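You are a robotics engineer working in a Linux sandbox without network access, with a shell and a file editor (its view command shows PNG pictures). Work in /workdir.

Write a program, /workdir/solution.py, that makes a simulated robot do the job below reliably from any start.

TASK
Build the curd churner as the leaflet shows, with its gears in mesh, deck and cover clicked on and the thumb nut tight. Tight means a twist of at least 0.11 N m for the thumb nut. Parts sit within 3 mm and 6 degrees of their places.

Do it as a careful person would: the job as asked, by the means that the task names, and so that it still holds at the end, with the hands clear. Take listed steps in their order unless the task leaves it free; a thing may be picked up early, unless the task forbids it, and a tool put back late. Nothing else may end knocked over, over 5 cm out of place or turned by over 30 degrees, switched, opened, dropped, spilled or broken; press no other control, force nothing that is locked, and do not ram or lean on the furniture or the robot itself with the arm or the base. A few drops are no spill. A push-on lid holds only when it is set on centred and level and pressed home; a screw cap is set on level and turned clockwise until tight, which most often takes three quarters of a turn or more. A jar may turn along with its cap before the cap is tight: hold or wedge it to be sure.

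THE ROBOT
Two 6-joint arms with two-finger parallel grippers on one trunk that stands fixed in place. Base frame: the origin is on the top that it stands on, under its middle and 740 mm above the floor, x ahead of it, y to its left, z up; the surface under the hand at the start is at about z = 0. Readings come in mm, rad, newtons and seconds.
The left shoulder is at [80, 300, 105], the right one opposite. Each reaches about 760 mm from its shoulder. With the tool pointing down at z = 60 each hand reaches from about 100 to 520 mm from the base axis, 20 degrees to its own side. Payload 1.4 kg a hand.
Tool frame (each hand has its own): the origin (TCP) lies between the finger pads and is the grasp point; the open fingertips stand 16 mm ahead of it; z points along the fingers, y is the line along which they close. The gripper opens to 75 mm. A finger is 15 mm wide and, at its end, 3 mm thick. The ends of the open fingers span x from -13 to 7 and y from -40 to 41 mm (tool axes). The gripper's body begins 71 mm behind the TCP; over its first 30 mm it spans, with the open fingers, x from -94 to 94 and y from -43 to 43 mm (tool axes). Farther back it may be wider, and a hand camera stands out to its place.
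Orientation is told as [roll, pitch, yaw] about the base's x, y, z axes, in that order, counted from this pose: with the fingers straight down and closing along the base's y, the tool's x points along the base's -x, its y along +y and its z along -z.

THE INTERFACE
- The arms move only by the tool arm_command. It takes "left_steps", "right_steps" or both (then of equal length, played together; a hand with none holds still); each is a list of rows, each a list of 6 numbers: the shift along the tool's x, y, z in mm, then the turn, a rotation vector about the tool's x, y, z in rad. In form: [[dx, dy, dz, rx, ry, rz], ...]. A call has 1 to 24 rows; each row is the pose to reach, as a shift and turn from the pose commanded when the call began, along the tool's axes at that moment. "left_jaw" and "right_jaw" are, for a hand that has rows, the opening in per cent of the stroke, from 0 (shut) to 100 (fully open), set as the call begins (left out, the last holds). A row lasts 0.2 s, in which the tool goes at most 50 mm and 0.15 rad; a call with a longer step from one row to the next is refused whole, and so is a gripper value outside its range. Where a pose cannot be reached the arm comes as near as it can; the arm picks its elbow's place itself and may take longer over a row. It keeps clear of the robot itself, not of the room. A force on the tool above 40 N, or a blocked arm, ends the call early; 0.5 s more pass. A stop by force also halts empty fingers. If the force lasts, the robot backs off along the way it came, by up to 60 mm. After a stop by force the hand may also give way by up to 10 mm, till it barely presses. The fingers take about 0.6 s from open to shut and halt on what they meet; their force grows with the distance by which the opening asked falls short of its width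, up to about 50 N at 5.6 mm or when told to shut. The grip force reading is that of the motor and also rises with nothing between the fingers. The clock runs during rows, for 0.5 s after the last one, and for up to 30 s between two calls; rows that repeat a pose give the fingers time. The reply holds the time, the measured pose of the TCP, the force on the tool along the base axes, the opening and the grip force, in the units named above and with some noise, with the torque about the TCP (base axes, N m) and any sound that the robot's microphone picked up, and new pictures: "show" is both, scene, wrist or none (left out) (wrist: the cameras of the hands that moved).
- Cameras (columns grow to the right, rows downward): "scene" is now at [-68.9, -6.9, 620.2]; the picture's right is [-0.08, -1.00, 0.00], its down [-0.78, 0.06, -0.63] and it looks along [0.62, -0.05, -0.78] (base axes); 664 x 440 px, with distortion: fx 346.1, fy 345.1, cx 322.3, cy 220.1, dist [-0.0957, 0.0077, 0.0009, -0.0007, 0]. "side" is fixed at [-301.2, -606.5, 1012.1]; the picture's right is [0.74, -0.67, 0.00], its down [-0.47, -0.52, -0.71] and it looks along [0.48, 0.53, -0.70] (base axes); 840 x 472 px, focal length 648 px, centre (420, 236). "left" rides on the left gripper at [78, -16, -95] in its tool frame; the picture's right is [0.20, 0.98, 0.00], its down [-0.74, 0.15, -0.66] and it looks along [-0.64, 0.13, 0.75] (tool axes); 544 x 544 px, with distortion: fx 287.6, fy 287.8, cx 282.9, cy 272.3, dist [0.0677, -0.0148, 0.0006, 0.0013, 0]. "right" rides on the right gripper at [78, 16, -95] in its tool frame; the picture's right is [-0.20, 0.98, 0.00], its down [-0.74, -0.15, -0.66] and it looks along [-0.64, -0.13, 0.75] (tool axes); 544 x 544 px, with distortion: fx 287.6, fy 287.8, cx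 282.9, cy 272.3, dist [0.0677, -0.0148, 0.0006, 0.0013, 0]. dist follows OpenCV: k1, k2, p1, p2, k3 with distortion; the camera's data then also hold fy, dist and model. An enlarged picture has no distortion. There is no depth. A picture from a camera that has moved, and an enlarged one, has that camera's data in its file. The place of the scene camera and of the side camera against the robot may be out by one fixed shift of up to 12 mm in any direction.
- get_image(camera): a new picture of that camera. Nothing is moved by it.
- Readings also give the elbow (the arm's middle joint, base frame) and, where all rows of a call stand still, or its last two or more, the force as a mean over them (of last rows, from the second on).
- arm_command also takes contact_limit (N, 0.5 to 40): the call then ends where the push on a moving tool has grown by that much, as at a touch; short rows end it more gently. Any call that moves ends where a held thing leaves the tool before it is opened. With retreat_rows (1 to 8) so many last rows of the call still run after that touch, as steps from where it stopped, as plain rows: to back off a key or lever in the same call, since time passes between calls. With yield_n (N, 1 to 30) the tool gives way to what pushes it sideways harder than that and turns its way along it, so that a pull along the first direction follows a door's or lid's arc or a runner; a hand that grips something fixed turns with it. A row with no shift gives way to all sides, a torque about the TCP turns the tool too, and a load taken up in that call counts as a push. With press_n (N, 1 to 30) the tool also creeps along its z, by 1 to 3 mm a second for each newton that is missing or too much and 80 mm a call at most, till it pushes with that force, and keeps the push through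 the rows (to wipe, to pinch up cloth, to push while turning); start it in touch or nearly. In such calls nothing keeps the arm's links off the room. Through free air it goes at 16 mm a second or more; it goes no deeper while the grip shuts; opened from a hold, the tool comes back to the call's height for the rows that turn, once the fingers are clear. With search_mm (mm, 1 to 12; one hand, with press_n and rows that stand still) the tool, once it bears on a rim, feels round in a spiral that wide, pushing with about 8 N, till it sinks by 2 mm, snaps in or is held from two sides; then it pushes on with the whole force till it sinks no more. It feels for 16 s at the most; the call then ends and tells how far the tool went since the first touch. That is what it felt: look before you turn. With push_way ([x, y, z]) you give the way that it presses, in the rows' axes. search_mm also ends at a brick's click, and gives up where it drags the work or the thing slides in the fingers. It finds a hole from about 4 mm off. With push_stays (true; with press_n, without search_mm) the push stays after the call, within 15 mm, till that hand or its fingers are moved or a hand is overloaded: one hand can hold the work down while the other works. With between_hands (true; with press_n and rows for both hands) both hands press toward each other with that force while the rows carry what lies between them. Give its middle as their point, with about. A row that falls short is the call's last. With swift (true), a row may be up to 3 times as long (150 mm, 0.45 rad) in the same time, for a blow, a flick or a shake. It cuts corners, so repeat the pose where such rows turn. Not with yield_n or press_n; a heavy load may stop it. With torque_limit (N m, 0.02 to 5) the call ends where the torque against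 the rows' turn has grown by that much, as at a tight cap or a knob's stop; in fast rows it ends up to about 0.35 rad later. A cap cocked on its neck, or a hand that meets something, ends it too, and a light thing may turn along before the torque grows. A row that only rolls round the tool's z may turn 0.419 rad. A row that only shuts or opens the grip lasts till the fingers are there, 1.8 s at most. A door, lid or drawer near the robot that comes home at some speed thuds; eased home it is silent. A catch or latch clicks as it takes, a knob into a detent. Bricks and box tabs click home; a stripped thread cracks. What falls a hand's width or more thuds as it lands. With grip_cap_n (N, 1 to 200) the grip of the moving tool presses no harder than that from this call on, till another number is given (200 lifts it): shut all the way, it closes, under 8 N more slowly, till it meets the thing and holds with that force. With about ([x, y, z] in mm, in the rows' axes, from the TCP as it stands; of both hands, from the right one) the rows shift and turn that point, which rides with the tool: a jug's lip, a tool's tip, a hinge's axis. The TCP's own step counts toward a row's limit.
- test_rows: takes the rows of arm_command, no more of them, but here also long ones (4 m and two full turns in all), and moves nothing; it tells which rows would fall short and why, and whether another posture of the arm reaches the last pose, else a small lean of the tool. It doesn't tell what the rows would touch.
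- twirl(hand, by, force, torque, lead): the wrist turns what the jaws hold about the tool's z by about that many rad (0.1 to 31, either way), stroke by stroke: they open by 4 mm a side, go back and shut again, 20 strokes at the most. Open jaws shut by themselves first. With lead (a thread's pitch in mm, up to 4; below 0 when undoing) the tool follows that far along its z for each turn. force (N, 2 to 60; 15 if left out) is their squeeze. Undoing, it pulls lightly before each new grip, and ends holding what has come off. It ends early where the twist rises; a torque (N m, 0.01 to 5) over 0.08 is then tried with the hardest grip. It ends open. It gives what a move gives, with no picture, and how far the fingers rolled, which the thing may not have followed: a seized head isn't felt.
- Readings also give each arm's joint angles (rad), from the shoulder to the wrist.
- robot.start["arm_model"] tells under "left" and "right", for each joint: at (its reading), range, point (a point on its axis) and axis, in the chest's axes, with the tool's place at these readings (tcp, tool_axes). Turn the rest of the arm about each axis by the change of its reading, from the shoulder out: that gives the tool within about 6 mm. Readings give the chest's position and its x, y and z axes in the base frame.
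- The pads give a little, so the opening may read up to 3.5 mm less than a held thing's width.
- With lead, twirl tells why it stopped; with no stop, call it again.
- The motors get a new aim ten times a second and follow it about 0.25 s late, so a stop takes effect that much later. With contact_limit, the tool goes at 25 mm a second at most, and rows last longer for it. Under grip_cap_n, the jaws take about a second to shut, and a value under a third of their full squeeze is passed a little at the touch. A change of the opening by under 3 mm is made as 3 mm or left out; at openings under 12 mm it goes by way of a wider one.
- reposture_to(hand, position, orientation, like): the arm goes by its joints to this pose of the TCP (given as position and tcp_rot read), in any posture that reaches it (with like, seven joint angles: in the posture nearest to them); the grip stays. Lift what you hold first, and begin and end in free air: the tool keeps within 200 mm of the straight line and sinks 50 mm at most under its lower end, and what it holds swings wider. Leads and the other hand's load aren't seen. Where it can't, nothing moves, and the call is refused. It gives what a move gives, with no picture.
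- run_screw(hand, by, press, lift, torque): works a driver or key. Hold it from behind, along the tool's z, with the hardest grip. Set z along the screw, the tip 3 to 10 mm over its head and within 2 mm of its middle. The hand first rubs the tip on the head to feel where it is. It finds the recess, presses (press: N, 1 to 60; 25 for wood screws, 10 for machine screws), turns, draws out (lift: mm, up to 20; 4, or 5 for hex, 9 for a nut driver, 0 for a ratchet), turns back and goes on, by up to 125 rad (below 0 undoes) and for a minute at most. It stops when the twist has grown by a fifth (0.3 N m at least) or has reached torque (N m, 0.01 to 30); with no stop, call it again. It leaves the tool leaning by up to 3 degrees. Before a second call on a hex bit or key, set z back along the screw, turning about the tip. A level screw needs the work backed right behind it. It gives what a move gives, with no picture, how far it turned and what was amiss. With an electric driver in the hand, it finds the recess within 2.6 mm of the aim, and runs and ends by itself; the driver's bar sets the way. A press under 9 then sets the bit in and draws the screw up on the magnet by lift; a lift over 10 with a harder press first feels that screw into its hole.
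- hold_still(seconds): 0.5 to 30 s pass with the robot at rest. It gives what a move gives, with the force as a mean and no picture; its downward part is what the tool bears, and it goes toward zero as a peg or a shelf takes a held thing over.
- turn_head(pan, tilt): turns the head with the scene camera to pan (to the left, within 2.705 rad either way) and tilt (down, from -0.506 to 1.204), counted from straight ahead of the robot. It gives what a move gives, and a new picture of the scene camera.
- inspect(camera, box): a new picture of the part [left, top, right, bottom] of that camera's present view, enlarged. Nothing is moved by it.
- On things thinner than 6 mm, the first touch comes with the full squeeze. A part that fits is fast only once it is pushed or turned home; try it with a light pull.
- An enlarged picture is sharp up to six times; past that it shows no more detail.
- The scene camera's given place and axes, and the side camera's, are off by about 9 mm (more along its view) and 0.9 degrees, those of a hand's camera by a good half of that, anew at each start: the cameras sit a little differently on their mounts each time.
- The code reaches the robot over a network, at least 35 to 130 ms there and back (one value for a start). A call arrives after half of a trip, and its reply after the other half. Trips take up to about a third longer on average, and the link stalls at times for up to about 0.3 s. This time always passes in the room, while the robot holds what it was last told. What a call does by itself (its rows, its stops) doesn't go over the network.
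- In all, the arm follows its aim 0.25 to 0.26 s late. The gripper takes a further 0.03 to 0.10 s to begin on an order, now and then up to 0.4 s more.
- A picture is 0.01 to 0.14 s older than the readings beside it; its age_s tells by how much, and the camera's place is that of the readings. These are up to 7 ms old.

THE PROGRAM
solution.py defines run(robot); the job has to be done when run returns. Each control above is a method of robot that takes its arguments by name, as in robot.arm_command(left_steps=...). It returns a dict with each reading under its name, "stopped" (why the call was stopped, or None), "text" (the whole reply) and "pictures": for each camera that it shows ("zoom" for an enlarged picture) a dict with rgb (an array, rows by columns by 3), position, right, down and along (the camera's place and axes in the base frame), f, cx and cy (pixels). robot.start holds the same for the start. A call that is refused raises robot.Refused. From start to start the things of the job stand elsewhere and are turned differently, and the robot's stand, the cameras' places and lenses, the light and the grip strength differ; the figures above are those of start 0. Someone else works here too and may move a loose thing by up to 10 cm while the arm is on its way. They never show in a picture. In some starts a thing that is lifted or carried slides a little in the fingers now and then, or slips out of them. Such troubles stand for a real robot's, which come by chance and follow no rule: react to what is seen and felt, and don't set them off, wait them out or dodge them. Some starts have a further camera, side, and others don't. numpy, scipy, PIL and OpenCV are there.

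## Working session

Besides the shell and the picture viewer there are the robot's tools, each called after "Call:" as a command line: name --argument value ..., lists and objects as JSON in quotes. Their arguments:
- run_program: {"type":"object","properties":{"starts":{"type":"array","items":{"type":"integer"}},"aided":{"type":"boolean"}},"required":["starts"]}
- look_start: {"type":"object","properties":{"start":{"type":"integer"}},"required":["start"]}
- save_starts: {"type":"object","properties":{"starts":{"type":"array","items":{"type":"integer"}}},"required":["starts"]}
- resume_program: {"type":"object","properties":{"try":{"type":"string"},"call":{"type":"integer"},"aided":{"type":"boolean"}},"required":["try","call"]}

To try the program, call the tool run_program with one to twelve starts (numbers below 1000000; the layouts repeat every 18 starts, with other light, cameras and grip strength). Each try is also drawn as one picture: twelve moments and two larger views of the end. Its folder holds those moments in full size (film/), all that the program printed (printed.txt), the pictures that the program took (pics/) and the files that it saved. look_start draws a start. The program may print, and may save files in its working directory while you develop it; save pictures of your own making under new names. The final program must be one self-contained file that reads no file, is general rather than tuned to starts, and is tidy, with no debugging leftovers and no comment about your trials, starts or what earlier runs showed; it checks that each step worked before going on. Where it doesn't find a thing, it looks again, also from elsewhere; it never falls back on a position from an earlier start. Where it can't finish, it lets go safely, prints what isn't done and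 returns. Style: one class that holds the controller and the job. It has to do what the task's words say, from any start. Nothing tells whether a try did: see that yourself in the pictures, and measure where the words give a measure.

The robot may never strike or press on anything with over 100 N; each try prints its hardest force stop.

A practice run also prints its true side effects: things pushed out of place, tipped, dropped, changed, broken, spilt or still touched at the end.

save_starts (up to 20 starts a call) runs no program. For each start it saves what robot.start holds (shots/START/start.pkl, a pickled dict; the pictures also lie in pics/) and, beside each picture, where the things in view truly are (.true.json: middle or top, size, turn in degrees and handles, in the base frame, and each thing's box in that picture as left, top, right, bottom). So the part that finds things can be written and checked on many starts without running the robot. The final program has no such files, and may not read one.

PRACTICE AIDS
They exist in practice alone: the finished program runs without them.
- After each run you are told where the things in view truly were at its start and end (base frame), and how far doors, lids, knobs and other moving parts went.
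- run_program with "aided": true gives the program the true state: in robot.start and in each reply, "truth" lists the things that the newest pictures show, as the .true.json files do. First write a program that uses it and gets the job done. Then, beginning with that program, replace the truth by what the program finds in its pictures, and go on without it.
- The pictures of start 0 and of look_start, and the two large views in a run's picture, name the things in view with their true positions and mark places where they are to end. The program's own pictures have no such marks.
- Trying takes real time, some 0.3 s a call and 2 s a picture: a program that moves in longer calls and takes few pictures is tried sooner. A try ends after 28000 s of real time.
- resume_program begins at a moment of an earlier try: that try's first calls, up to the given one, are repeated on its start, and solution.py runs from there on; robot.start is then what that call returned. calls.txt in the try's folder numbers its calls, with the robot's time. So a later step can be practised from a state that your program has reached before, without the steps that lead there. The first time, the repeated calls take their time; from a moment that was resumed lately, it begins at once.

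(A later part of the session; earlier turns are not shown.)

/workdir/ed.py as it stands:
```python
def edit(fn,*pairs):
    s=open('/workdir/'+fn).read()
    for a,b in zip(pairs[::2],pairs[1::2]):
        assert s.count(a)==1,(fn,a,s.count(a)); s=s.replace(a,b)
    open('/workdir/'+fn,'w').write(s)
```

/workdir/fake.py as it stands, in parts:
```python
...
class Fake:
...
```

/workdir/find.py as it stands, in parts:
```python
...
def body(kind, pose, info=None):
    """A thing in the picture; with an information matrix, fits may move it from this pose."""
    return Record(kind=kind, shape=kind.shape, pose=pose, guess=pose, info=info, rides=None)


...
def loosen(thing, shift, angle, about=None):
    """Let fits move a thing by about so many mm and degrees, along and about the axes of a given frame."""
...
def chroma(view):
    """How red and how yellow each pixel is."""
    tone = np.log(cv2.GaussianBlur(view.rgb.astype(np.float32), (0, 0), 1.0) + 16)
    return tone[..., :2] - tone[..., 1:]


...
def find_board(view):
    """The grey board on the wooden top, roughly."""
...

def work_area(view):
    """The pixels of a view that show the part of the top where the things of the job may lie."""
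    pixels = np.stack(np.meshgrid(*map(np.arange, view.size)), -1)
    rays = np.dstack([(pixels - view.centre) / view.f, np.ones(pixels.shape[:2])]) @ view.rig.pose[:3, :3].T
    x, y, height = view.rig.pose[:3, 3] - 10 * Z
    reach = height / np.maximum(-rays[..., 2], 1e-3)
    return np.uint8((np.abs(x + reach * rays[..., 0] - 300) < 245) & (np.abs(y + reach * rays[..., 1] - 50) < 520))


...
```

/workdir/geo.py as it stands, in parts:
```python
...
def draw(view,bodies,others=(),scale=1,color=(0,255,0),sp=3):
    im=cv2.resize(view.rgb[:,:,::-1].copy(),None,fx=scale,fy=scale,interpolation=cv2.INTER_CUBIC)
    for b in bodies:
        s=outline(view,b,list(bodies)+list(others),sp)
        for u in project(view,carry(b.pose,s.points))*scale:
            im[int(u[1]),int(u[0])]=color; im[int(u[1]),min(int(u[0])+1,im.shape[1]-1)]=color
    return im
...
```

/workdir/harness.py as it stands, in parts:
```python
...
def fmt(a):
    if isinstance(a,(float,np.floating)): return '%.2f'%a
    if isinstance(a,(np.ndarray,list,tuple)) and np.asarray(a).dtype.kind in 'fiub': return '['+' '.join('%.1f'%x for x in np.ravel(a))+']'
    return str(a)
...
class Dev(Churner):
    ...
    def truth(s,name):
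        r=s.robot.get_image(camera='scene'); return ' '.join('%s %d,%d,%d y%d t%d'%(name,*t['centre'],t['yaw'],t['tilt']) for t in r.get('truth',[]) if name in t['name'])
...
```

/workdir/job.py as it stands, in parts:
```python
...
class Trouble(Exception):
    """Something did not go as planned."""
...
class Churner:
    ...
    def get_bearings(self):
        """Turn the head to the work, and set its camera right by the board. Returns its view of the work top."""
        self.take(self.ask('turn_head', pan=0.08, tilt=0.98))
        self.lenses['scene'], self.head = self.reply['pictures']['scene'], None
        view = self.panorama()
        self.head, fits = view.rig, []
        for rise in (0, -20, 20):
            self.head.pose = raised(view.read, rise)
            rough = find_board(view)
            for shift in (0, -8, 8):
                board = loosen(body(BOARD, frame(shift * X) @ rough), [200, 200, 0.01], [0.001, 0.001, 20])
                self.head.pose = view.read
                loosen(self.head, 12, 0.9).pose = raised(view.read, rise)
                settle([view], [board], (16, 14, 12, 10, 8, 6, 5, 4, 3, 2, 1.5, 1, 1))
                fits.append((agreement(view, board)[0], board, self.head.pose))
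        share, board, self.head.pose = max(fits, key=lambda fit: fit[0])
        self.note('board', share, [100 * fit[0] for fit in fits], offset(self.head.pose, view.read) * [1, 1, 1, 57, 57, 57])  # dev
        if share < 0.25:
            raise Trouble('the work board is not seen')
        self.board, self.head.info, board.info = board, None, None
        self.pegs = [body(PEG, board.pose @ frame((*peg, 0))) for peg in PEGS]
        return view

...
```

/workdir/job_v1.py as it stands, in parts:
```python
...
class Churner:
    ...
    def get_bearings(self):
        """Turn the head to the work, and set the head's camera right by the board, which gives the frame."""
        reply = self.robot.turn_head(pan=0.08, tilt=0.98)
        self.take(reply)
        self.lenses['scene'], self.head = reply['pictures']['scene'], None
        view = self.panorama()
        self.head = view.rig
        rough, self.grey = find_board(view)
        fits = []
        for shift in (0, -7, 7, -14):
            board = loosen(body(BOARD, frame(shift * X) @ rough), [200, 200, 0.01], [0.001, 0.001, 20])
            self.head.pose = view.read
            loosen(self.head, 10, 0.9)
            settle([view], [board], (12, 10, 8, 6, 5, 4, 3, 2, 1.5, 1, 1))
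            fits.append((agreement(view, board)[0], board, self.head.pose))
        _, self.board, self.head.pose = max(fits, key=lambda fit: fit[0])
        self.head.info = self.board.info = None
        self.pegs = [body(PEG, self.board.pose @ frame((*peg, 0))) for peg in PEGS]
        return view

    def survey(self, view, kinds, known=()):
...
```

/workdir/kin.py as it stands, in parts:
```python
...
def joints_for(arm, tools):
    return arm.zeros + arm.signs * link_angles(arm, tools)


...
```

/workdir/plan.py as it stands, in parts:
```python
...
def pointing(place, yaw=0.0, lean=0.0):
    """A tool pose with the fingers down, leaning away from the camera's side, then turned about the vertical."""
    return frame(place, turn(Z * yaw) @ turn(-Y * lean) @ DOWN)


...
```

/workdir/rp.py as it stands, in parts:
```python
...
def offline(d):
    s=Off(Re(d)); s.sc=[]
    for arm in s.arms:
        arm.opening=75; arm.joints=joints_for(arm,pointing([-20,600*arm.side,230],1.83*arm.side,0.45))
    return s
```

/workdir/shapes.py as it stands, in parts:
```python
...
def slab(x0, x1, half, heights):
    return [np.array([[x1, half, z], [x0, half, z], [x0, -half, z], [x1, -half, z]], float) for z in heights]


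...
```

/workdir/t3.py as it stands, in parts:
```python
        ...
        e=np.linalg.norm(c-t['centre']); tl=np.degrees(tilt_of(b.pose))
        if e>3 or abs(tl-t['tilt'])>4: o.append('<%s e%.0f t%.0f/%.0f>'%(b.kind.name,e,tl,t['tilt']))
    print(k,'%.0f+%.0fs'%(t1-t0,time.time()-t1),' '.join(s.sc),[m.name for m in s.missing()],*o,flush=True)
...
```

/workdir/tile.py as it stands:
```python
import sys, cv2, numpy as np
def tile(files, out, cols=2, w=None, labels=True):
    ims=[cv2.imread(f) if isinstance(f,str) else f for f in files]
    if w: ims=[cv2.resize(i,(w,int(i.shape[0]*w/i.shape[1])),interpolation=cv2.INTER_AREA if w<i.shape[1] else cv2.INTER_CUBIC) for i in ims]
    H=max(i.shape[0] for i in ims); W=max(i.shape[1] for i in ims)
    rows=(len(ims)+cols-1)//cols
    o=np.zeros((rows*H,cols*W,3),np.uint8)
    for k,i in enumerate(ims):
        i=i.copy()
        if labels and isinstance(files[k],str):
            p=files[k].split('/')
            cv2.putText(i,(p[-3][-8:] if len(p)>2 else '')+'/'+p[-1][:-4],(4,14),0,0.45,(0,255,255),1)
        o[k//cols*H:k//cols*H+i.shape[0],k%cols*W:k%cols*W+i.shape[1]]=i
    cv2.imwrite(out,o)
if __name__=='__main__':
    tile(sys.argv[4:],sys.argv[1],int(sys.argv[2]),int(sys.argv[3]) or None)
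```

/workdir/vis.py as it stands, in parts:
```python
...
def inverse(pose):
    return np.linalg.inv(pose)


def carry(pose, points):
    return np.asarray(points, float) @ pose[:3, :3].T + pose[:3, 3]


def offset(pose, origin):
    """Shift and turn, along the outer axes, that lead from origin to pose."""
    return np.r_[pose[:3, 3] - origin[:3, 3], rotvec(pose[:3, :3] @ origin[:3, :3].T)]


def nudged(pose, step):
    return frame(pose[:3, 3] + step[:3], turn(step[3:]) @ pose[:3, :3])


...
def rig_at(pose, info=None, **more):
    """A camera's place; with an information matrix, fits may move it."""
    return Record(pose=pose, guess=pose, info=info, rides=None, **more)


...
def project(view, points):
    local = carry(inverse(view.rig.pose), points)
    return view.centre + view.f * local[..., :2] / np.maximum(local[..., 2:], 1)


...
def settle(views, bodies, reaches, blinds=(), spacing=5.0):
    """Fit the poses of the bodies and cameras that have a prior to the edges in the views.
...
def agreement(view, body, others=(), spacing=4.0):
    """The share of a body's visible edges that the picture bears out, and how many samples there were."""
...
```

```bash
cd /workdir; cat > t3b.py <<'E'
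import sys,time,pickle
from harness import *
from fake import *
from geo import draw
class Off(Dev):
    def note(s,*a): print(' '.join(fmt(x) for x in a))
    def show(s,*a): pass
    def take(s,r): s.reply=r
k=int(sys.argv[1])
F=Fake(k); F.Refused=ZeroDivisionError; s=Off(F)
for arm in s.arms:
    arm.opening=75; arm.joints=joints_for(arm,pointing([-20,600*arm.side,230],1.83*arm.side,0.45))
v=s.get_bearings()
print(s.board.pose, [t for t in truth(k) if 'board' in t['name']][0])
v.rgb=np.asarray(v.rgb).astype(np.uint8)
im=draw(v,[s.board],(),sp=5); print(im.shape)
cv2.imwrite('v/a.png',cv2.resize(im,None,fx=.6,fy=.6,interpolation=cv2.INTER_AREA))
E
python t3b.py 13; ls -la lay.pkl
```

```text
board 0.52 [48.4 48.4 48.3 51.8 31.8 45.0 48.4 48.4 48.4] [-0.1 0.1 -19.5 -1.5 -1.2 -0.0]
[[ -0.    1.    0.  368.4]
 [ -1.   -0.   -0.  -58.5]
 [ -0.   -0.    1.    9. ]
 [  0.    0.    0.    1. ]] {'name': 'churner work board', 'centre': [375.0, -10.0, 12.0], 'size': [760.0, 300.0, 23.0], 'yaw': -90.0, 'tilt': 0, 'foot_top_z': [0.0, 23.0], 'box': [-8, -19, 477, 309]}
(950, 2528, 3)
-rw-r--r-- 1 agent agent 32724 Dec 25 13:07 lay.pkl
```

View /workdir/v/a.png

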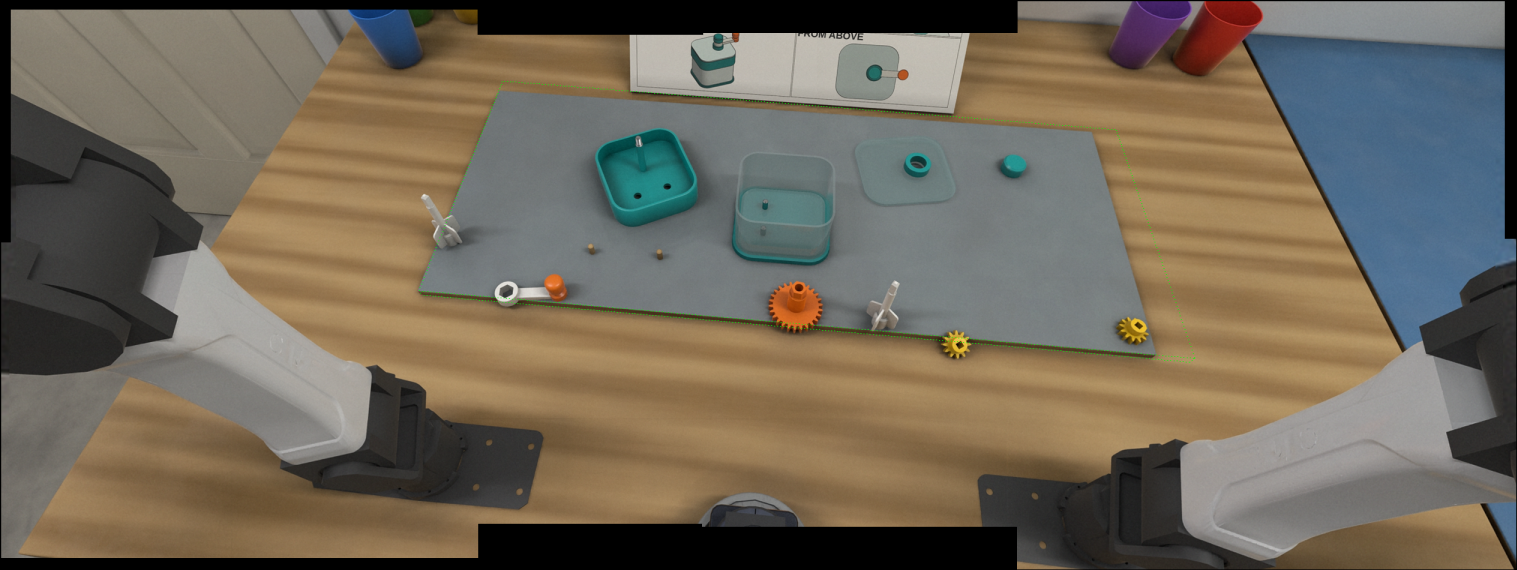

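```bash
cd /workdir; cat vis.py; cat d3.py rp.py
```

```text
import cv2
import numpy as np
from itertools import product
from types import SimpleNamespace as Record
from scipy.spatial.transform import Rotation

X, Y, Z = np.eye(3)


def turn(vector):
    return cv2.Rodrigues(np.asarray(vector, float).reshape(3, 1))[0]


def rotvec(matrix):
    return Rotation.from_matrix(matrix[:3, :3]).as_rotvec()


def frame(place=(0, 0, 0), axes=None):
    pose = np.eye(4)
    pose[:3, 3] = place
    if axes is not None:
        pose[:3, :3] = axes
    return pose


def spin(vector, about=(0, 0, 0)):
    axes = turn(vector)
    return frame(about - axes @ about, axes)


def inverse(pose):
    return np.linalg.inv(pose)


def carry(pose, points):
    return np.asarray(points, float) @ pose[:3, :3].T + pose[:3, 3]


def offset(pose, origin):
    """Shift and turn, along the outer axes, that lead from origin to pose."""
    return np.r_[pose[:3, 3] - origin[:3, 3], rotvec(pose[:3, :3] @ origin[:3, :3].T)]


def nudged(pose, step):
    return frame(pose[:3, 3] + step[:3], turn(step[3:]) @ pose[:3, :3])


def lever(origin, point):
    """The matrix that tells a small shift and turn of a rigid thing at one point from those at another."""
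    matrix = np.eye(6)
    matrix[:3, 3:] = np.cross(np.eye(3), point - origin).T
    return matrix


def unit(vector):
    return vector / (np.linalg.norm(vector, axis=-1, keepdims=True) + 1e-12)


def ring(radius, z, n=36, at=(0, 0), phase=0.0):
    angle = phase + np.arange(n) * 2 * np.pi / n
    return np.c_[at[0] + radius * np.cos(angle), at[1] + radius * np.sin(angle), np.full(n, z)]


def lathe(profile, **how):
    return [ring(radius, z, **how) for radius, z in profile]


def rounded(half_x, half_y, radius, z, at=(0, 0)):
    angle = (np.arange(4)[:, None] + np.linspace(0, 1, 8)).ravel() * np.pi / 2
    corner = np.repeat([[1, 1], [-1, 1], [-1, -1], [1, -1]], 8, axis=0) * [half_x - radius, half_y - radius]
    return np.c_[at + corner + radius * np.c_[np.cos(angle), np.sin(angle)], np.full(32, z)]


def teeth(count, flank, z, phase=0.0):
    """Outline of a gear; flank lists (radius, half width) of a tooth from root to tip."""
    radius, half = np.array(flank, float).T
    side = np.arcsin(half / radius)
    angle = (phase + np.arange(count)[:, None] * 2 * np.pi / count + np.r_[-side, side[::-1]]).ravel()
    radius = np.tile(np.r_[radius, radius[::-1]], count)
    return np.c_[radius * np.cos(angle), radius * np.sin(angle), np.full(len(angle), z)]


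def mesh(solids, clear=(), crease=0.72):
    """Triangles and edges of lofted solids. A solid of one ring is a mark, such as the mouth of a hole."""
    points, faces, opaque = [], [], []
    for index, rings in enumerate(list(solids) + list(clear)):
        first, n = len(points), len(rings[0])
        points += list(np.concatenate(rings)) + [rings[0].mean(0), rings[-1].mean(0)]
        here, ahead = first + np.arange(n), first + (np.arange(n) + 1) % n
        top = n * (len(rings) - 1)
        new = [np.c_[here + top, ahead + top, np.full(n, len(points) - 1)]]
        if top:
            new.append(np.c_[ahead, here, np.full(n, len(points) - 2)])
        for low in range(0, top, n):
            new += [np.c_[here + low, ahead + low, ahead + low + n], np.c_[here + low, ahead + low + n, here + low + n]]
        faces += new
        opaque += [index < len(solids) and top > 0] * n * len(new)
    points, faces = np.array(points), np.concatenate(faces)
    corners = points[faces]
    normals = unit(np.cross(corners[:, 1] - corners[:, 0], corners[:, 2] - corners[:, 0]))
    beside = {}
    for index, (a, b, c) in enumerate(faces.tolist()):
        for pair in ((a, b), (b, c), (c, a)):
            beside.setdefault((min(pair), max(pair)), []).append(index)
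    edges = np.array([pair + (near[0], near[-1]) for pair, near in beside.items()])
    bend = np.where(edges[:, 2] == edges[:, 3], -1, (normals[edges[:, 2]] * normals[edges[:, 3]]).sum(1))
    keep = bend < 0.9999
    return Record(points=points, faces=faces, normals=normals, opaque=np.array(opaque),
                  edges=edges[keep], sharp=bend[keep] < crease)


def merged(bodies, origin):
    """One mesh out of the bodies' meshes, in the frame of the given pose."""
    points, faces, normals, edges = [], [], [], []
    for body in bodies:
        pose, first_point, first_face = inverse(origin) @ body.pose, sum(map(len, points)), sum(map(len, faces))
        points.append(carry(pose, body.shape.points))
        faces.append(body.shape.faces + first_point)
        normals.append(body.shape.normals @ pose[:3, :3].T)
        edges.append(body.shape.edges + [first_point, first_point, first_face, first_face])
    points, faces, normals, edges, opaque, sharp = map(np.concatenate, (
        points, faces, normals, edges, [body.shape.opaque for body in bodies], [body.shape.sharp for body in bodies]))
    return Record(points=points, faces=faces, normals=normals, opaque=opaque, edges=edges, sharp=sharp)


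def rig_at(pose, info=None, **more):
    """A camera's place; with an information matrix, fits may move it."""
    return Record(pose=pose, guess=pose, info=info, rides=None, **more)


def as_view(picture, rig=None):
    """A picture made ready for measuring: brightness and two colour channels on a log scale."""
    tone = np.log(picture['rgb'].astype(np.float32) + 16)
    tone = tone @ np.float32([[1 / 3, 0.8, 0.4], [1 / 3, -0.8, 0.4], [1 / 3, 0, -0.8]])
    left, _, right = np.linalg.svd(np.array([picture[name] for name in ('right', 'down', 'along')]).T)
    read = frame(picture['position'], left @ right)
    return Record(rgb=picture['rgb'], tone=tone, f=picture['f'], centre=np.array([picture['cx'], picture['cy']]),
                  size=np.array(tone.shape[1::-1]), read=read, rig=rig or rig_at(read))


def project(view, points):
    local = carry(inverse(view.rig.pose), points)
    return view.centre + view.f * local[..., :2] / np.maximum(local[..., 2:], 1)


def hidden(eye, points, bodies, slack=0.5):
    """Which points the bodies hide from the eye."""
    rays, covered = (points - eye).astype(np.float32), np.zeros(len(points), bool)
    length = np.linalg.norm(rays, axis=1)
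    for body in bodies:
        corner = (carry(body.pose, body.shape.points) - eye).astype(np.float32)
        middle = (corner.min(0) + corner.max(0)) / 2
        near = np.linalg.norm(np.cross(rays, middle), axis=1) / length < np.linalg.norm(corner - middle, axis=1).max()
        a, b, c = corner[body.shape.faces[body.shape.opaque]].transpose(1, 0, 2)
        sides = np.stack([np.cross(b, a), np.cross(c, b), np.cross(a, c)])
        volume = (sides[0] * c).sum(1)
        sides, volume = sides[:, volume > 1e-3], volume[volume > 1e-3]
        near &= ~covered
        if near.any() and len(volume):
            share = sides @ rays[near].T
            ahead = share.sum(0) * (1 - slack / length[near]) > volume[:, None]
            covered[near] = ((share.min(0) > 0) & ahead).any(0)
    return covered


def outline(view, body, others=(), spacing=5.0):
    """Samples of the edges of a body that a view shows: points and directions in the body's frame."""
    shape = body.shape
    eye = carry(inverse(body.pose), view.rig.pose[:3, 3])
    front = (shape.normals * (eye - shape.points[shape.faces[:, 0]])).sum(1) > 0
    one, two = front[shape.edges[:, 2]], front[shape.edges[:, 3]]
    shown = (one != two) | (shape.sharp & one)
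    edges = shape.edges[shown]
    pixels = project(view, carry(body.pose, shape.points))
    length = np.linalg.norm(pixels[edges[:, 1]] - pixels[edges[:, 0]], axis=1).clip(1e-6, 4000)
    total = np.cumsum(length)
    marks = np.arange(spacing / 2, total[-1] if len(total) else 0, spacing)
    which = np.searchsorted(total, marks)
    part = 1 - (total[which] - marks) / length[which]
    start, way = shape.points[edges[which, 0]], shape.points[edges[which, 1]] - shape.points[edges[which, 0]]
    points = start + part[:, None] * way
    world = carry(body.pose, points)
    pixels = project(view, world)
    keep = ((pixels > 4) & (pixels < view.size - 5)).all(1) & ((world - view.rig.pose[:3, 3]) @ view.rig.pose[:3, 2] > 20)
    keep[keep] = ~hidden(view.rig.pose[:3, 3], world[keep], [body, *(other for other in others if other is not body)])
    return Record(points=points[keep], ways=unit(way[keep]))


def edge_pixels(view, pose, samples):
    world = carry(pose, samples.points)
    pixels = project(view, world)
    along = unit(project(view, world + 0.01 * samples.ways @ pose[:3, :3].T) - pixels)
    return pixels, np.c_[-along[:, 1], along[:, 0]]


def edge_offsets(view, pixels, normals, reach):
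    """For each sample: how far along its normal the picture has an edge, and how clear that edge is."""
    steps = np.arange(-np.ceil(2 * reach) - 2, np.ceil(2 * reach) + 2.1)
    along = np.c_[normals[:, 1], -normals[:, 0]]
    profile = 0
    for slide in (-2, -1, 0, 1, 2):
        spots = (pixels + slide * along)[:, None] + steps[:, None] * normals[:, None] - 0.5
        profile = profile + cv2.remap(view.tone, spots.astype(np.float32), None, cv2.INTER_LINEAR,
                                      borderMode=cv2.BORDER_REPLICATE) / 5
    profile = cv2.GaussianBlur(profile, (5, 1), 0.8)
    slope = np.linalg.norm(profile[:, 2:] - profile[:, :-2], axis=2)
    before, middle, after = slope[:, :-2], slope[:, 1:-1], slope[:, 2:]
    clear = middle ** 2 / (middle ** 2 + 0.04 ** 2)
    merit = ((middle >= before) & (middle > after)) * clear * middle ** 0.3 * np.exp(-0.5 * (steps[2:-2] / reach) ** 2)
    rows, best = np.arange(len(pixels)), merit.argmax(1)
    before, middle, after = before[rows, best], middle[rows, best], after[rows, best]
    fine = 0.5 * (before - after) / np.minimum(before - 2 * middle + after, -1e-6)
    return steps[2:-2][best] + fine.clip(-0.5, 0.5), clear[rows, best] * (merit[rows, best] > 0)


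def spread(shift, angle):
    """Information matrix for a pose known to so many mm and degrees (one number, or one for each axis)."""
    return np.diag(np.r_[np.ones(3) * shift, np.ones(3) * np.radians(angle)] ** -2.0)


def settle(views, bodies, reaches, blinds=(), spacing=5.0):
    """Fit the poses of the bodies and cameras that have a prior to the edges in the views.

    Views of one camera share a rig. Returns the information matrix of each fitted pose."""
    rigs = list({id(view.rig): view.rig for view in views}.values())
    loose = [thing for thing in rigs + list(bodies) if thing.info is not None]
    slot = {id(thing): slice(6 * index, 6 * index + 6) for index, thing in enumerate(loose)}
    samples = {}
    for turn_, reach in enumerate(reaches):
        rows = []
        for view in views:
            for body in bodies:
                if turn_ % 3 == 0:
                    samples[id(view), id(body)] = outline(view, body, [*bodies, *blinds], spacing)
                found = samples[id(view), id(body)]
                if len(found.points):
                    rows.append(edge_rows(view, body, found, reach, slot))
        matrix, pull = np.zeros((6 * len(loose),) * 2), np.zeros(6 * len(loose))
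        for thing in loose:
            slopes, guess = np.zeros((6, len(pull))), thing.guess
            slopes[:, slot[id(thing)]] = np.eye(6)
            if id(thing.rides) in slot:
                guess = thing.rides.pose @ inverse(thing.rides.guess) @ guess
                slopes[:, slot[id(thing.rides)]] = -lever(thing.rides.pose[:3, 3], thing.pose[:3, 3])
            matrix += slopes.T @ thing.info @ slopes
            pull -= slopes.T @ thing.info @ offset(thing.pose, guess)
        step, total = np.zeros(len(pull)), matrix
        if rows:
            slopes, gaps, weights, scales = (np.concatenate(column) for column in zip(*rows))
            for width in (1.2, 0.8, 0.6):
                weighted = slopes.T * (weights * spacing / 20 / (1 + ((gaps - slopes @ step) / (width * scales)) ** 2) ** 2)
                total = matrix + weighted @ slopes
                step = np.linalg.solve(total, pull + weighted @ gaps)
        for thing in loose:
            thing.pose = nudged(thing.pose, step[slot[id(thing)]])
    doubt = np.linalg.inv(total)
    for thing in loose:
        thing.doubt = doubt[slot[id(thing)], slot[id(thing)]]


def edge_rows(view, body, samples, reach, slot):
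    """Least-squares rows, in mm, that draw the samples of a body onto the edges of a view."""
    camera = view.rig.pose
    world = carry(body.pose, samples.points)
    local = carry(inverse(camera), world)
    grain = local[:, 2] / view.f
    pixels, normals = edge_pixels(view, body.pose, samples)
    span = max(1.3, min(reach / np.median(grain), 25))
    gaps, clear = edge_offsets(view, pixels, normals, span)
    push = np.c_[normals, -(normals * local[:, :2]).sum(1) / local[:, 2]] @ camera[:3, :3].T
    slopes = np.zeros((len(gaps), 6 * len(slot)))
    for thing, sign in ((body, 1), (view.rig, -1)):
        if id(thing) in slot:
            slopes[:, slot[id(thing)]] += sign * np.c_[push, np.cross(world - thing.pose[:3, 3], push)]
    return slopes, gaps * grain, clear / ((0.5 * grain) ** 2 + 0.15 ** 2), span * grain


def agreement(view, body, others=(), spacing=4.0):
    """The share of a body's visible edges that the picture bears out, and how many samples there were."""
    samples = outline(view, body, others, spacing)
    if not len(samples.points):
        return 0.0, 0
    grain = np.linalg.norm(body.pose[:3, 3] - view.rig.pose[:3, 3]) / view.f
    span = max(1.2, 0.3 / grain)
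    gaps, clear = edge_offsets(view, *edge_pixels(view, body.pose, samples), 1.5 * span)
    return float(np.mean(clear * np.exp(-0.5 * (gaps / (0.7 * span)) ** 2))), len(gaps)
import sys
from rp import *
for d in sys.argv[1:]:
    s=offline(d); t=time.time(); v=s.get_bearings(); t=time.time()-t; s.survey(v,False); print(d,'%.1f'%t,*s.sc)
# offline replay of the first panorama of a run
import json
from harness import *
from tile import tile
def pic(f):
    d=json.load(open(f[:-4]+'.json')); d={k:np.array(v) if isinstance(v,list) else v for k,v in d.items()}; d['rgb']=cv2.imread(f)[...,::-1].copy(); return d
class Re:
    Refused=ZeroDivisionError
    def __init__(s,d):
        s.start=pickle.load(open('/workdir/shots/0/start.pkl','rb')); F=sorted(glob.glob(d+'/pics/*.png')); i=[k for k,f in enumerate(F) if 'scene' in f][1]; s.scene=pic(F[i]); s.z=F[i+1:]; s.n=0
    def turn_head(s,**k): return dict(s.start,pictures={'scene':s.scene})
    def inspect(s,**k): s.n+=1; return {'pictures':{'zoom':pic(s.z[(s.n-1)%8])}}
class Off(Dev):
    def note(s,*a):
        if a[0]=='found': s.sc.append('%s %.0f'%(a[1][:3],100*a[2]))
        if a[0]=='board': s.sc.append(' '.join(fmt(x) for x in a))
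    def show(s,*a): pass
    def take(s,r): s.reply=r
def offline(d):
    s=Off(Re(d)); s.sc=[]
    for arm in s.arms:
        arm.opening=75; arm.joints=joints_for(arm,pointing([-20,600*arm.side,230],1.83*arm.side,0.45))
    return s
```

```bash
cd /workdir; python - <<'E'
from ed import edit
edit('find.py','''def work_area(view):
''','''def stands_out(view, board):
    """How much yellower the top is just outside a fitted board than the board is just inside, on the worst side."""
    yellow, sides = chroma(view)[..., 1], []
    for inset in (3, -7):
        corners = carry(board.pose, slab(inset - 380, 380 - inset, 150 - inset, [0])[0])
        spots = project(view, np.linspace(corners, np.roll(corners, 1, axis=0), 60, axis=1))
        sides.append(cv2.remap(yellow, spots.astype(np.float32), None, cv2.INTER_LINEAR))
    return np.median(sides[1] - sides[0], axis=1).min()


def work_area(view):
''')
edit('job.py','''                fits.append((agreement(view, board)[0], board, self.head.pose))
''','''                fits.append((agreement(view, board)[0] + min(stands_out(view, board), 0.3), board, self.head.pose))
''')
E
cat > t3c.py <<'E'
import sys
from rp import *
from fake import Fake
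import job
log=[]
so=job.stands_out
def spy(v,b):
    r=so(v,b); log.append('%.0f/%.0f'%(100*agreement(v,b)[0],100*r)); return r
job.stands_out=spy
for d in sys.argv[1:]:
    if d.isdigit():
        F=Fake(int(d)); F.Refused=ZeroDivisionError; s=Off(F); s.sc=[]
    else: s=offline(d)
    log.clear()
    try: v=s.get_bearings()
    except Exception as e: print(d,repr(e)); continue
    print(d[-14:],*log,s.sc[0][-34:],flush=True)
E
(python t3c.py $(seq 0 17) > t3a.txt 2>&1 &); python t3c.py runs/031* runs/036* > t3b.txt 2>&1; sleep 15; cat t3a.txt t3b.txt
```

```text
0 70/-1 87/31 70/-1 78/31 87/31 63/-10 87/31 87/31 69/-1 .7] [-0.1 -0.1 18.9 -0.2 0.3 -0.0]
1 68/0 84/31 68/1 69/0 84/31 69/0 68/0 84/31 68/1 8.2] [-0.1 0.0 12.3 -0.8 -0.7 0.0]
2 84/31 84/31 84/31 84/31 84/31 44/0 84/31 84/31 84/31 14.4] [0.0 -0.0 15.5 0.4 0.0 -0.0]
3 85/32 85/32 85/32 85/32 85/32 85/32 85/32 85/32 85/32 114.9] [-0.0 0.0 12.2 0.6 0.4 0.0]
4 87/31 87/31 66/0 87/31 35/0 31/-11 87/31 87/31 40/-0 .0] [-0.1 -0.1 21.1 0.8 -0.4 -0.0]
5 87/33 87/33 68/-0 87/33 30/-0 61/-3 87/33 87/33 87/33 .0] [-0.1 -0.1 30.5 0.2 -0.2 -0.0]
6 84/31 84/31 84/31 84/31 84/31 33/-1 84/31 84/31 84/31 14.2] [-0.2 0.0 12.6 0.6 -0.2 0.0]
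7 89/31 89/31 89/31 89/31 89/31 73/-16 89/31 89/31 89/31 118.8] [0.1 -0.0 0.6 0.4 1.1 -0.0]
8 88/31 88/31 88/31 88/31 88/31 66/-1 88/31 88/31 88/31 17.5] [-0.0 0.1 10.2 -0.4 0.7 0.0]
9 89/33 89/33 54/-35 89/33 89/33 89/33 47/0 48/0 46/0 46.3] [0.0 -0.0 -11.0 0.9 0.6 0.0]
10 86/31 86/31 67/-6 86/31 86/31 67/-6 86/31 86/31 86/31 6.0] [-0.0 0.0 15.7 -0.7 0.3 -0.0]
11 85/32 85/32 85/32 85/32 85/32 36/-2 85/32 85/32 85/32 .1] [-0.0 0.0 12.0 -0.4 -0.2 -0.0]
12 85/31 85/31 85/31 85/31 85/31 85/31 85/31 85/31 85/31 3] [-0.1 -0.0 -0.1 -1.0 -0.4 -0.0]
ns/031_start36 72/-0 86/31 72/-0 70/-19 86/31 70/-19 86/31 86/31 72/-0 71.4] [-0.1 0.0 13.7 0.2 0.1 -0.0]
ns/031_start43 89/32 89/32 74/-8 89/32 89/32 74/-7 89/32 89/32 74/-8 5.3] [-0.1 -0.1 12.3 1.3 0.0 -0.0]
ns/036_start55 67/0 78/31 67/1 67/0 78/31 67/0 78/31 78/31 67/0  67.7] [0.1 0.0 -3.5 0.2 -0.1 0.0]
ns/036_start56 81/30 81/30 65/-0 81/30 81/30 65/-0 81/30 81/30 81/30 0.6] [-0.1 -0.0 7.6 0.5 -0.3 -0.0]
ns/036_start57 79/30 79/30 79/30 79/30 79/30 79/30 79/30 79/30 79/30 09.5] [-0.1 0.1 10.8 -0.3 0.3 0.0]
ns/036_start58 85/31 85/31 67/0 85/31 85/31 42/-2 85/31 85/31 67/0 7.7] [-0.0 0.0 21.2 -0.2 -0.1 0.0]
ns/036_start59 84/32 84/32 70/1 74/29 31/-0 62/-3 84/32 84/32 84/32 4.0] [-0.0 0.0 11.6 -0.5 -1.2 0.0]
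ns/036_start61 74/-19 84/33 74/-19 74/-19 84/33 74/-20 84/33 84/33 74/-19 5.1] [-0.1 0.0 6.6 -0.3 -0.3 -0.0]
ns/036_start62 86/30 86/30 67/-5 86/30 86/30 67/-4 31/-6 48/-0 31/-6 .3] [0.1 -0.0 -14.6 -0.3 0.7 -0.0]
ns/036_start64 82/30 82/30 69/-4 41/-10 41/-10 41/-11 82/30 82/30 82/30 1.8] [-0.1 -0.1 25.7 0.0 0.3 -0.0]
ns/036_start66 83/31 83/31 83/31 83/31 83/31 83/31 83/31 83/31 70/0 0.8] [-0.0 0.0 -8.9 -0.5 -1.2 0.0]
ns/036_start68 84/30 84/30 63/-3 63/-2 84/30 63/-3 66/0 66/-0 54/-0 53.8] [0.0 -0.0 -8.1 0.0 0.8 -0.0]
ns/036_start69 84/31 84/31 70/-1 70/-1 84/31 70/-1 79/0 78/0 78/0 78.2] [-0.0 0.0 -9.8 -0.7 0.1 0.0]
ns/036_start70 65/-2 86/30 66/-4 53/-2 48/-4 52/-2 86/30 86/30 66/-3 63.3] [-0.0 -0.0 15.5 0.4 0.3 0.0]
```

```bash
cd /workdir; sleep 45; tail -5 t3a.txt
```

```text
13 48/-22 48/-22 48/-22 52/-23 32/-3 45/-13 48/-22 48/-22 48/-22 6] [-0.1 0.1 -29.3 -2.4 -1.9 -0.0]
14 88/31 88/31 88/31 88/31 88/31 60/-0 88/31 88/31 88/31  117.5] [-0.1 0.0 8.0 0.4 0.6 0.0]
15 90/32 90/32 71/-1 90/32 90/32 63/-23 90/32 90/32 68/-1 67.4] [-0.1 0.0 8.7 -0.3 -0.3 0.0]
16 87/31 87/31 64/-2 87/31 87/31 65/-2 87/31 87/31 64/-2 62.9] [0.0 -0.0 6.7 -0.0 0.1 -0.0]
17 89/32 89/32 89/32 89/32 89/32 89/32 72/0 72/0 72/0 .3] [-0.0 -0.1 -9.4 0.6 -0.1 -0.0]
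```

```bash
cd /workdir; python - <<'E'
from ed import edit
s=open('job.py').read()
a=s.index("        self.head, fits = view.rig, []"); b=s.index("        self.board, self.head.info, board.info = board, None, None")
s=s[:a]+'''        self.head = view.rig
        for draw in np.random.default_rng(0).normal(size=(60, 6)) * np.linspace(0, 1.6, 60)[:, None] ** 0.3:
            start = self.head.pose = nudged(view.read, draw * [0, 0, 20, 0.02, 0.02, 0] + [0, 0, 8, 0, 0, 0])
            board = loosen(body(BOARD, find_board(view)), [200, 200, 0.01], [0.001, 0.001, 20])
            self.head.pose = view.read
            loosen(self.head, 12, 0.9).pose = start
            settle([view], [board], (16, 14, 12, 10, 8, 6, 5, 4, 3, 2, 1.5, 1, 1))
            self.note('board', agreement(view, board)[0], stands_out(view, board), offset(self.head.pose, view.read) * [1, 1, 1, 57, 57, 57])  # dev
            if stands_out(view, board) > 0.15:
                settle([view], [board], (5, 5, 4, 4, 3, 2, 1.5, 1, 1))
                break
        else:
            raise Trouble('the work board is not seen')
'''+s[b:]
open('job.py','w').write(s)
E
cat > t3c.py <<'E'
import sys
from rp import *
from fake import Fake
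import job
rng=np.random.default_rng(int(time.time()))
for d in sys.argv[1:]:
    if d.isdigit():
        F=Fake(int(d)); F.Refused=ZeroDivisionError; s=Off(F); s.sc=[]
    else: s=offline(d)
    pan=s.panorama; cache=[]
    def panorama():
        if not cache: cache.append(pan())
        v=Record(**vars(cache[0]))
        if len(cache)>1: v.read=nudged(cache[1],rng.normal(size=6)*[12,12,22,.024,.024,.024])
        v.rig=rig_at(v.read); return v
    s.panorama=panorama; o=[]
    for i in range(4):
        s.sc=[]; t=time.time()
        try: v=s.get_bearings()
        except Exception as e: o.append(repr(e)); continue
        if len(cache)==1: cache.append(s.head.pose); rel=inverse(s.board.pose)@s.head.pose; o.append(fmt(offset(s.head.pose,v.read)*[1,1,1,57,57,57]))
        o.append('%d:%.0f e%.1f %.0fs'%(len(s.sc),100*agreement(v,s.board)[0],np.linalg.norm(offset(inverse(s.board.pose)@s.head.pose,rel)[:3]),time.time()-t))
    print(d[-7:],*o,sep=' | ',flush=True)
E
(python t3c.py $(seq 0 17) > t3a.txt 2>&1 &); python t3c.py runs/031* runs/036* > t3b.txt 2>&1; sleep 45; cat t3a.txt t3b.txt
```

```text
0 | [-0.0 0.0 18.9 -0.2 0.3 0.0] | 1:87 e0.0 2s | 1:87 e0.1 0s | 1:87 e0.1 1s | 1:87 e0.1 0s
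1 | [-0.1 -0.0 12.3 -0.8 -0.7 -0.0] | 2:84 e0.0 2s | 1:84 e0.1 0s | 6:84 e0.1 2s | 1:84 e0.0 1s
2 | [-0.0 -0.0 15.5 0.4 0.0 -0.0] | 1:84 e0.0 2s | 1:84 e0.1 0s | 1:84 e0.1 0s | 1:84 e0.1 1s
3 | [0.0 -0.0 12.2 0.6 0.4 -0.0] | 1:85 e0.0 2s | 1:85 e0.1 1s | 3:85 e0.1 2s | 1:85 e0.0 1s
4 | [-0.1 -0.1 21.2 0.8 -0.4 -0.0] | 1:87 e0.0 2s | 1:87 e0.1 1s | 1:87 e0.1 1s | 1:87 e0.1 1s
5 | [-0.1 -0.1 30.5 0.2 -0.2 -0.0] | 1:87 e0.0 2s | 1:87 e0.1 1s | 3:87 e0.1 1s | 48:87 e0.1 21s
6 | [-0.0 -0.0 12.6 0.6 -0.2 -0.0] | 1:84 e0.0 2s | 1:84 e0.1 1s | 37:84 e0.1 14s | 1:84 e0.1 1s
7 | [0.1 0.0 0.6 0.4 1.1 0.0] | 1:89 e0.0 2s | 1:89 e0.1 1s | 1:89 e0.1 1s | 1:89 e0.1 1s
8 | [0.0 0.0 10.2 -0.4 0.7 -0.0] | 1:88 e0.0 2s | 1:88 e0.0 0s | 1:88 e0.0 0s | 1:87 e0.1 0s
9 | [0.1 0.0 -11.0 0.9 0.6 0.0] | 1:89 e0.0 2s | 17:89 e0.0 6s | 1:89 e0.0 1s | 1:89 e0.0 0s
10 | [0.0 0.0 15.7 -0.7 0.3 -0.0] | 1:86 e0.0 2s | 2:86 e0.0 1s | 1:86 e0.0 1s | 1:86 e0.1 0s
11 | [-0.0 0.0 12.0 -0.4 -0.2 -0.0] | 1:85 e0.0 2s | 1:85 e0.1 0s | 1:85 e0.1 1s | 1:85 e0.1 0s
12 | [-0.0 0.1 -0.1 -1.0 -0.4 0.0] | 1:85 e0.0 2s | 1:85 e0.0 1s | 1:85 e0.1 1s | 27:85 e0.1 12s
start36 | [-0.0 -0.0 13.7 0.2 0.1 -0.0] | 1:86 e0.0 1s | 1:86 e0.1 1s | 1:86 e0.0 0s | 1:86 e0.1 0s
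start43 | [-0.0 -0.1 12.3 1.3 0.0 -0.0] | 1:89 e0.0 1s | 2:89 e0.1 1s | 1:89 e0.0 0s | 1:89 e0.1 1s
start55 | [0.0 -0.0 -3.4 0.2 -0.1 -0.0] | 1:78 e0.0 1s | 13:78 e0.1 5s | 2:78 e0.0 1s | 2:78 e0.1 1s
start56 | [-0.0 -0.0 7.6 0.5 -0.3 -0.0] | 1:81 e0.0 1s | 16:81 e0.1 7s | 3:81 e0.0 1s | 1:81 e0.1 0s
start57 | [0.0 0.0 10.8 -0.3 0.3 -0.0] | 1:79 e0.0 1s | 1:79 e0.1 0s | 1:79 e0.1 1s | 1:79 e0.1 0s
start58 | [-0.0 -0.0 21.2 -0.2 -0.1 0.0] | 1:85 e0.0 1s | 1:85 e0.0 1s | 3:85 e0.1 1s | 25:85 e0.0 11s
start59 | [-0.1 0.0 11.6 -0.5 -1.2 0.0] | 1:84 e0.0 1s | 1:84 e0.1 1s | 47:84 e0.1 21s | 7:84 e0.2 4s
start61 | [-0.0 -0.0 6.6 -0.3 -0.3 0.0] | 2:84 e0.0 1s | 1:84 e0.1 1s | 1:85 e0.1 1s | 1:85 e0.0 0s
start62 | [0.1 0.1 -14.6 -0.3 0.7 0.0] | 2:86 e0.0 1s | 2:86 e0.1 1s | 1:86 e0.1 1s | 7:86 e0.0 3s
start64 | [-0.0 -0.0 25.7 0.0 0.3 -0.0] | 1:82 e0.0 1s | 17:82 e0.2 7s | 1:82 e0.1 0s | 1:82 e0.1 1s
start66 | [-0.0 0.0 -8.9 -0.5 -1.2 0.0] | 1:83 e0.0 1s | 16:83 e0.0 7s | 1:83 e0.1 0s | 1:83 e0.0 1s
start68 | [0.1 0.1 -8.1 0.0 0.8 0.0] | 1:84 e0.0 1s | 1:84 e0.2 0s | 7:84 e0.0 4s | 1:84 e0.1 1s
start69 | [0.0 -0.0 -9.8 -0.7 0.1 -0.0] | 1:84 e0.0 1s | 51:84 e0.0 28s | 1:84 e0.1 1s | 17:84 e0.1 9s
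start70 | [-0.0 -0.1 15.5 0.4 0.3 -0.0] | 3:86 e0.0 2s | 1:86 e0.0 0s | 1:86 e0.0 0s | 2:86 e0.0 1s
```

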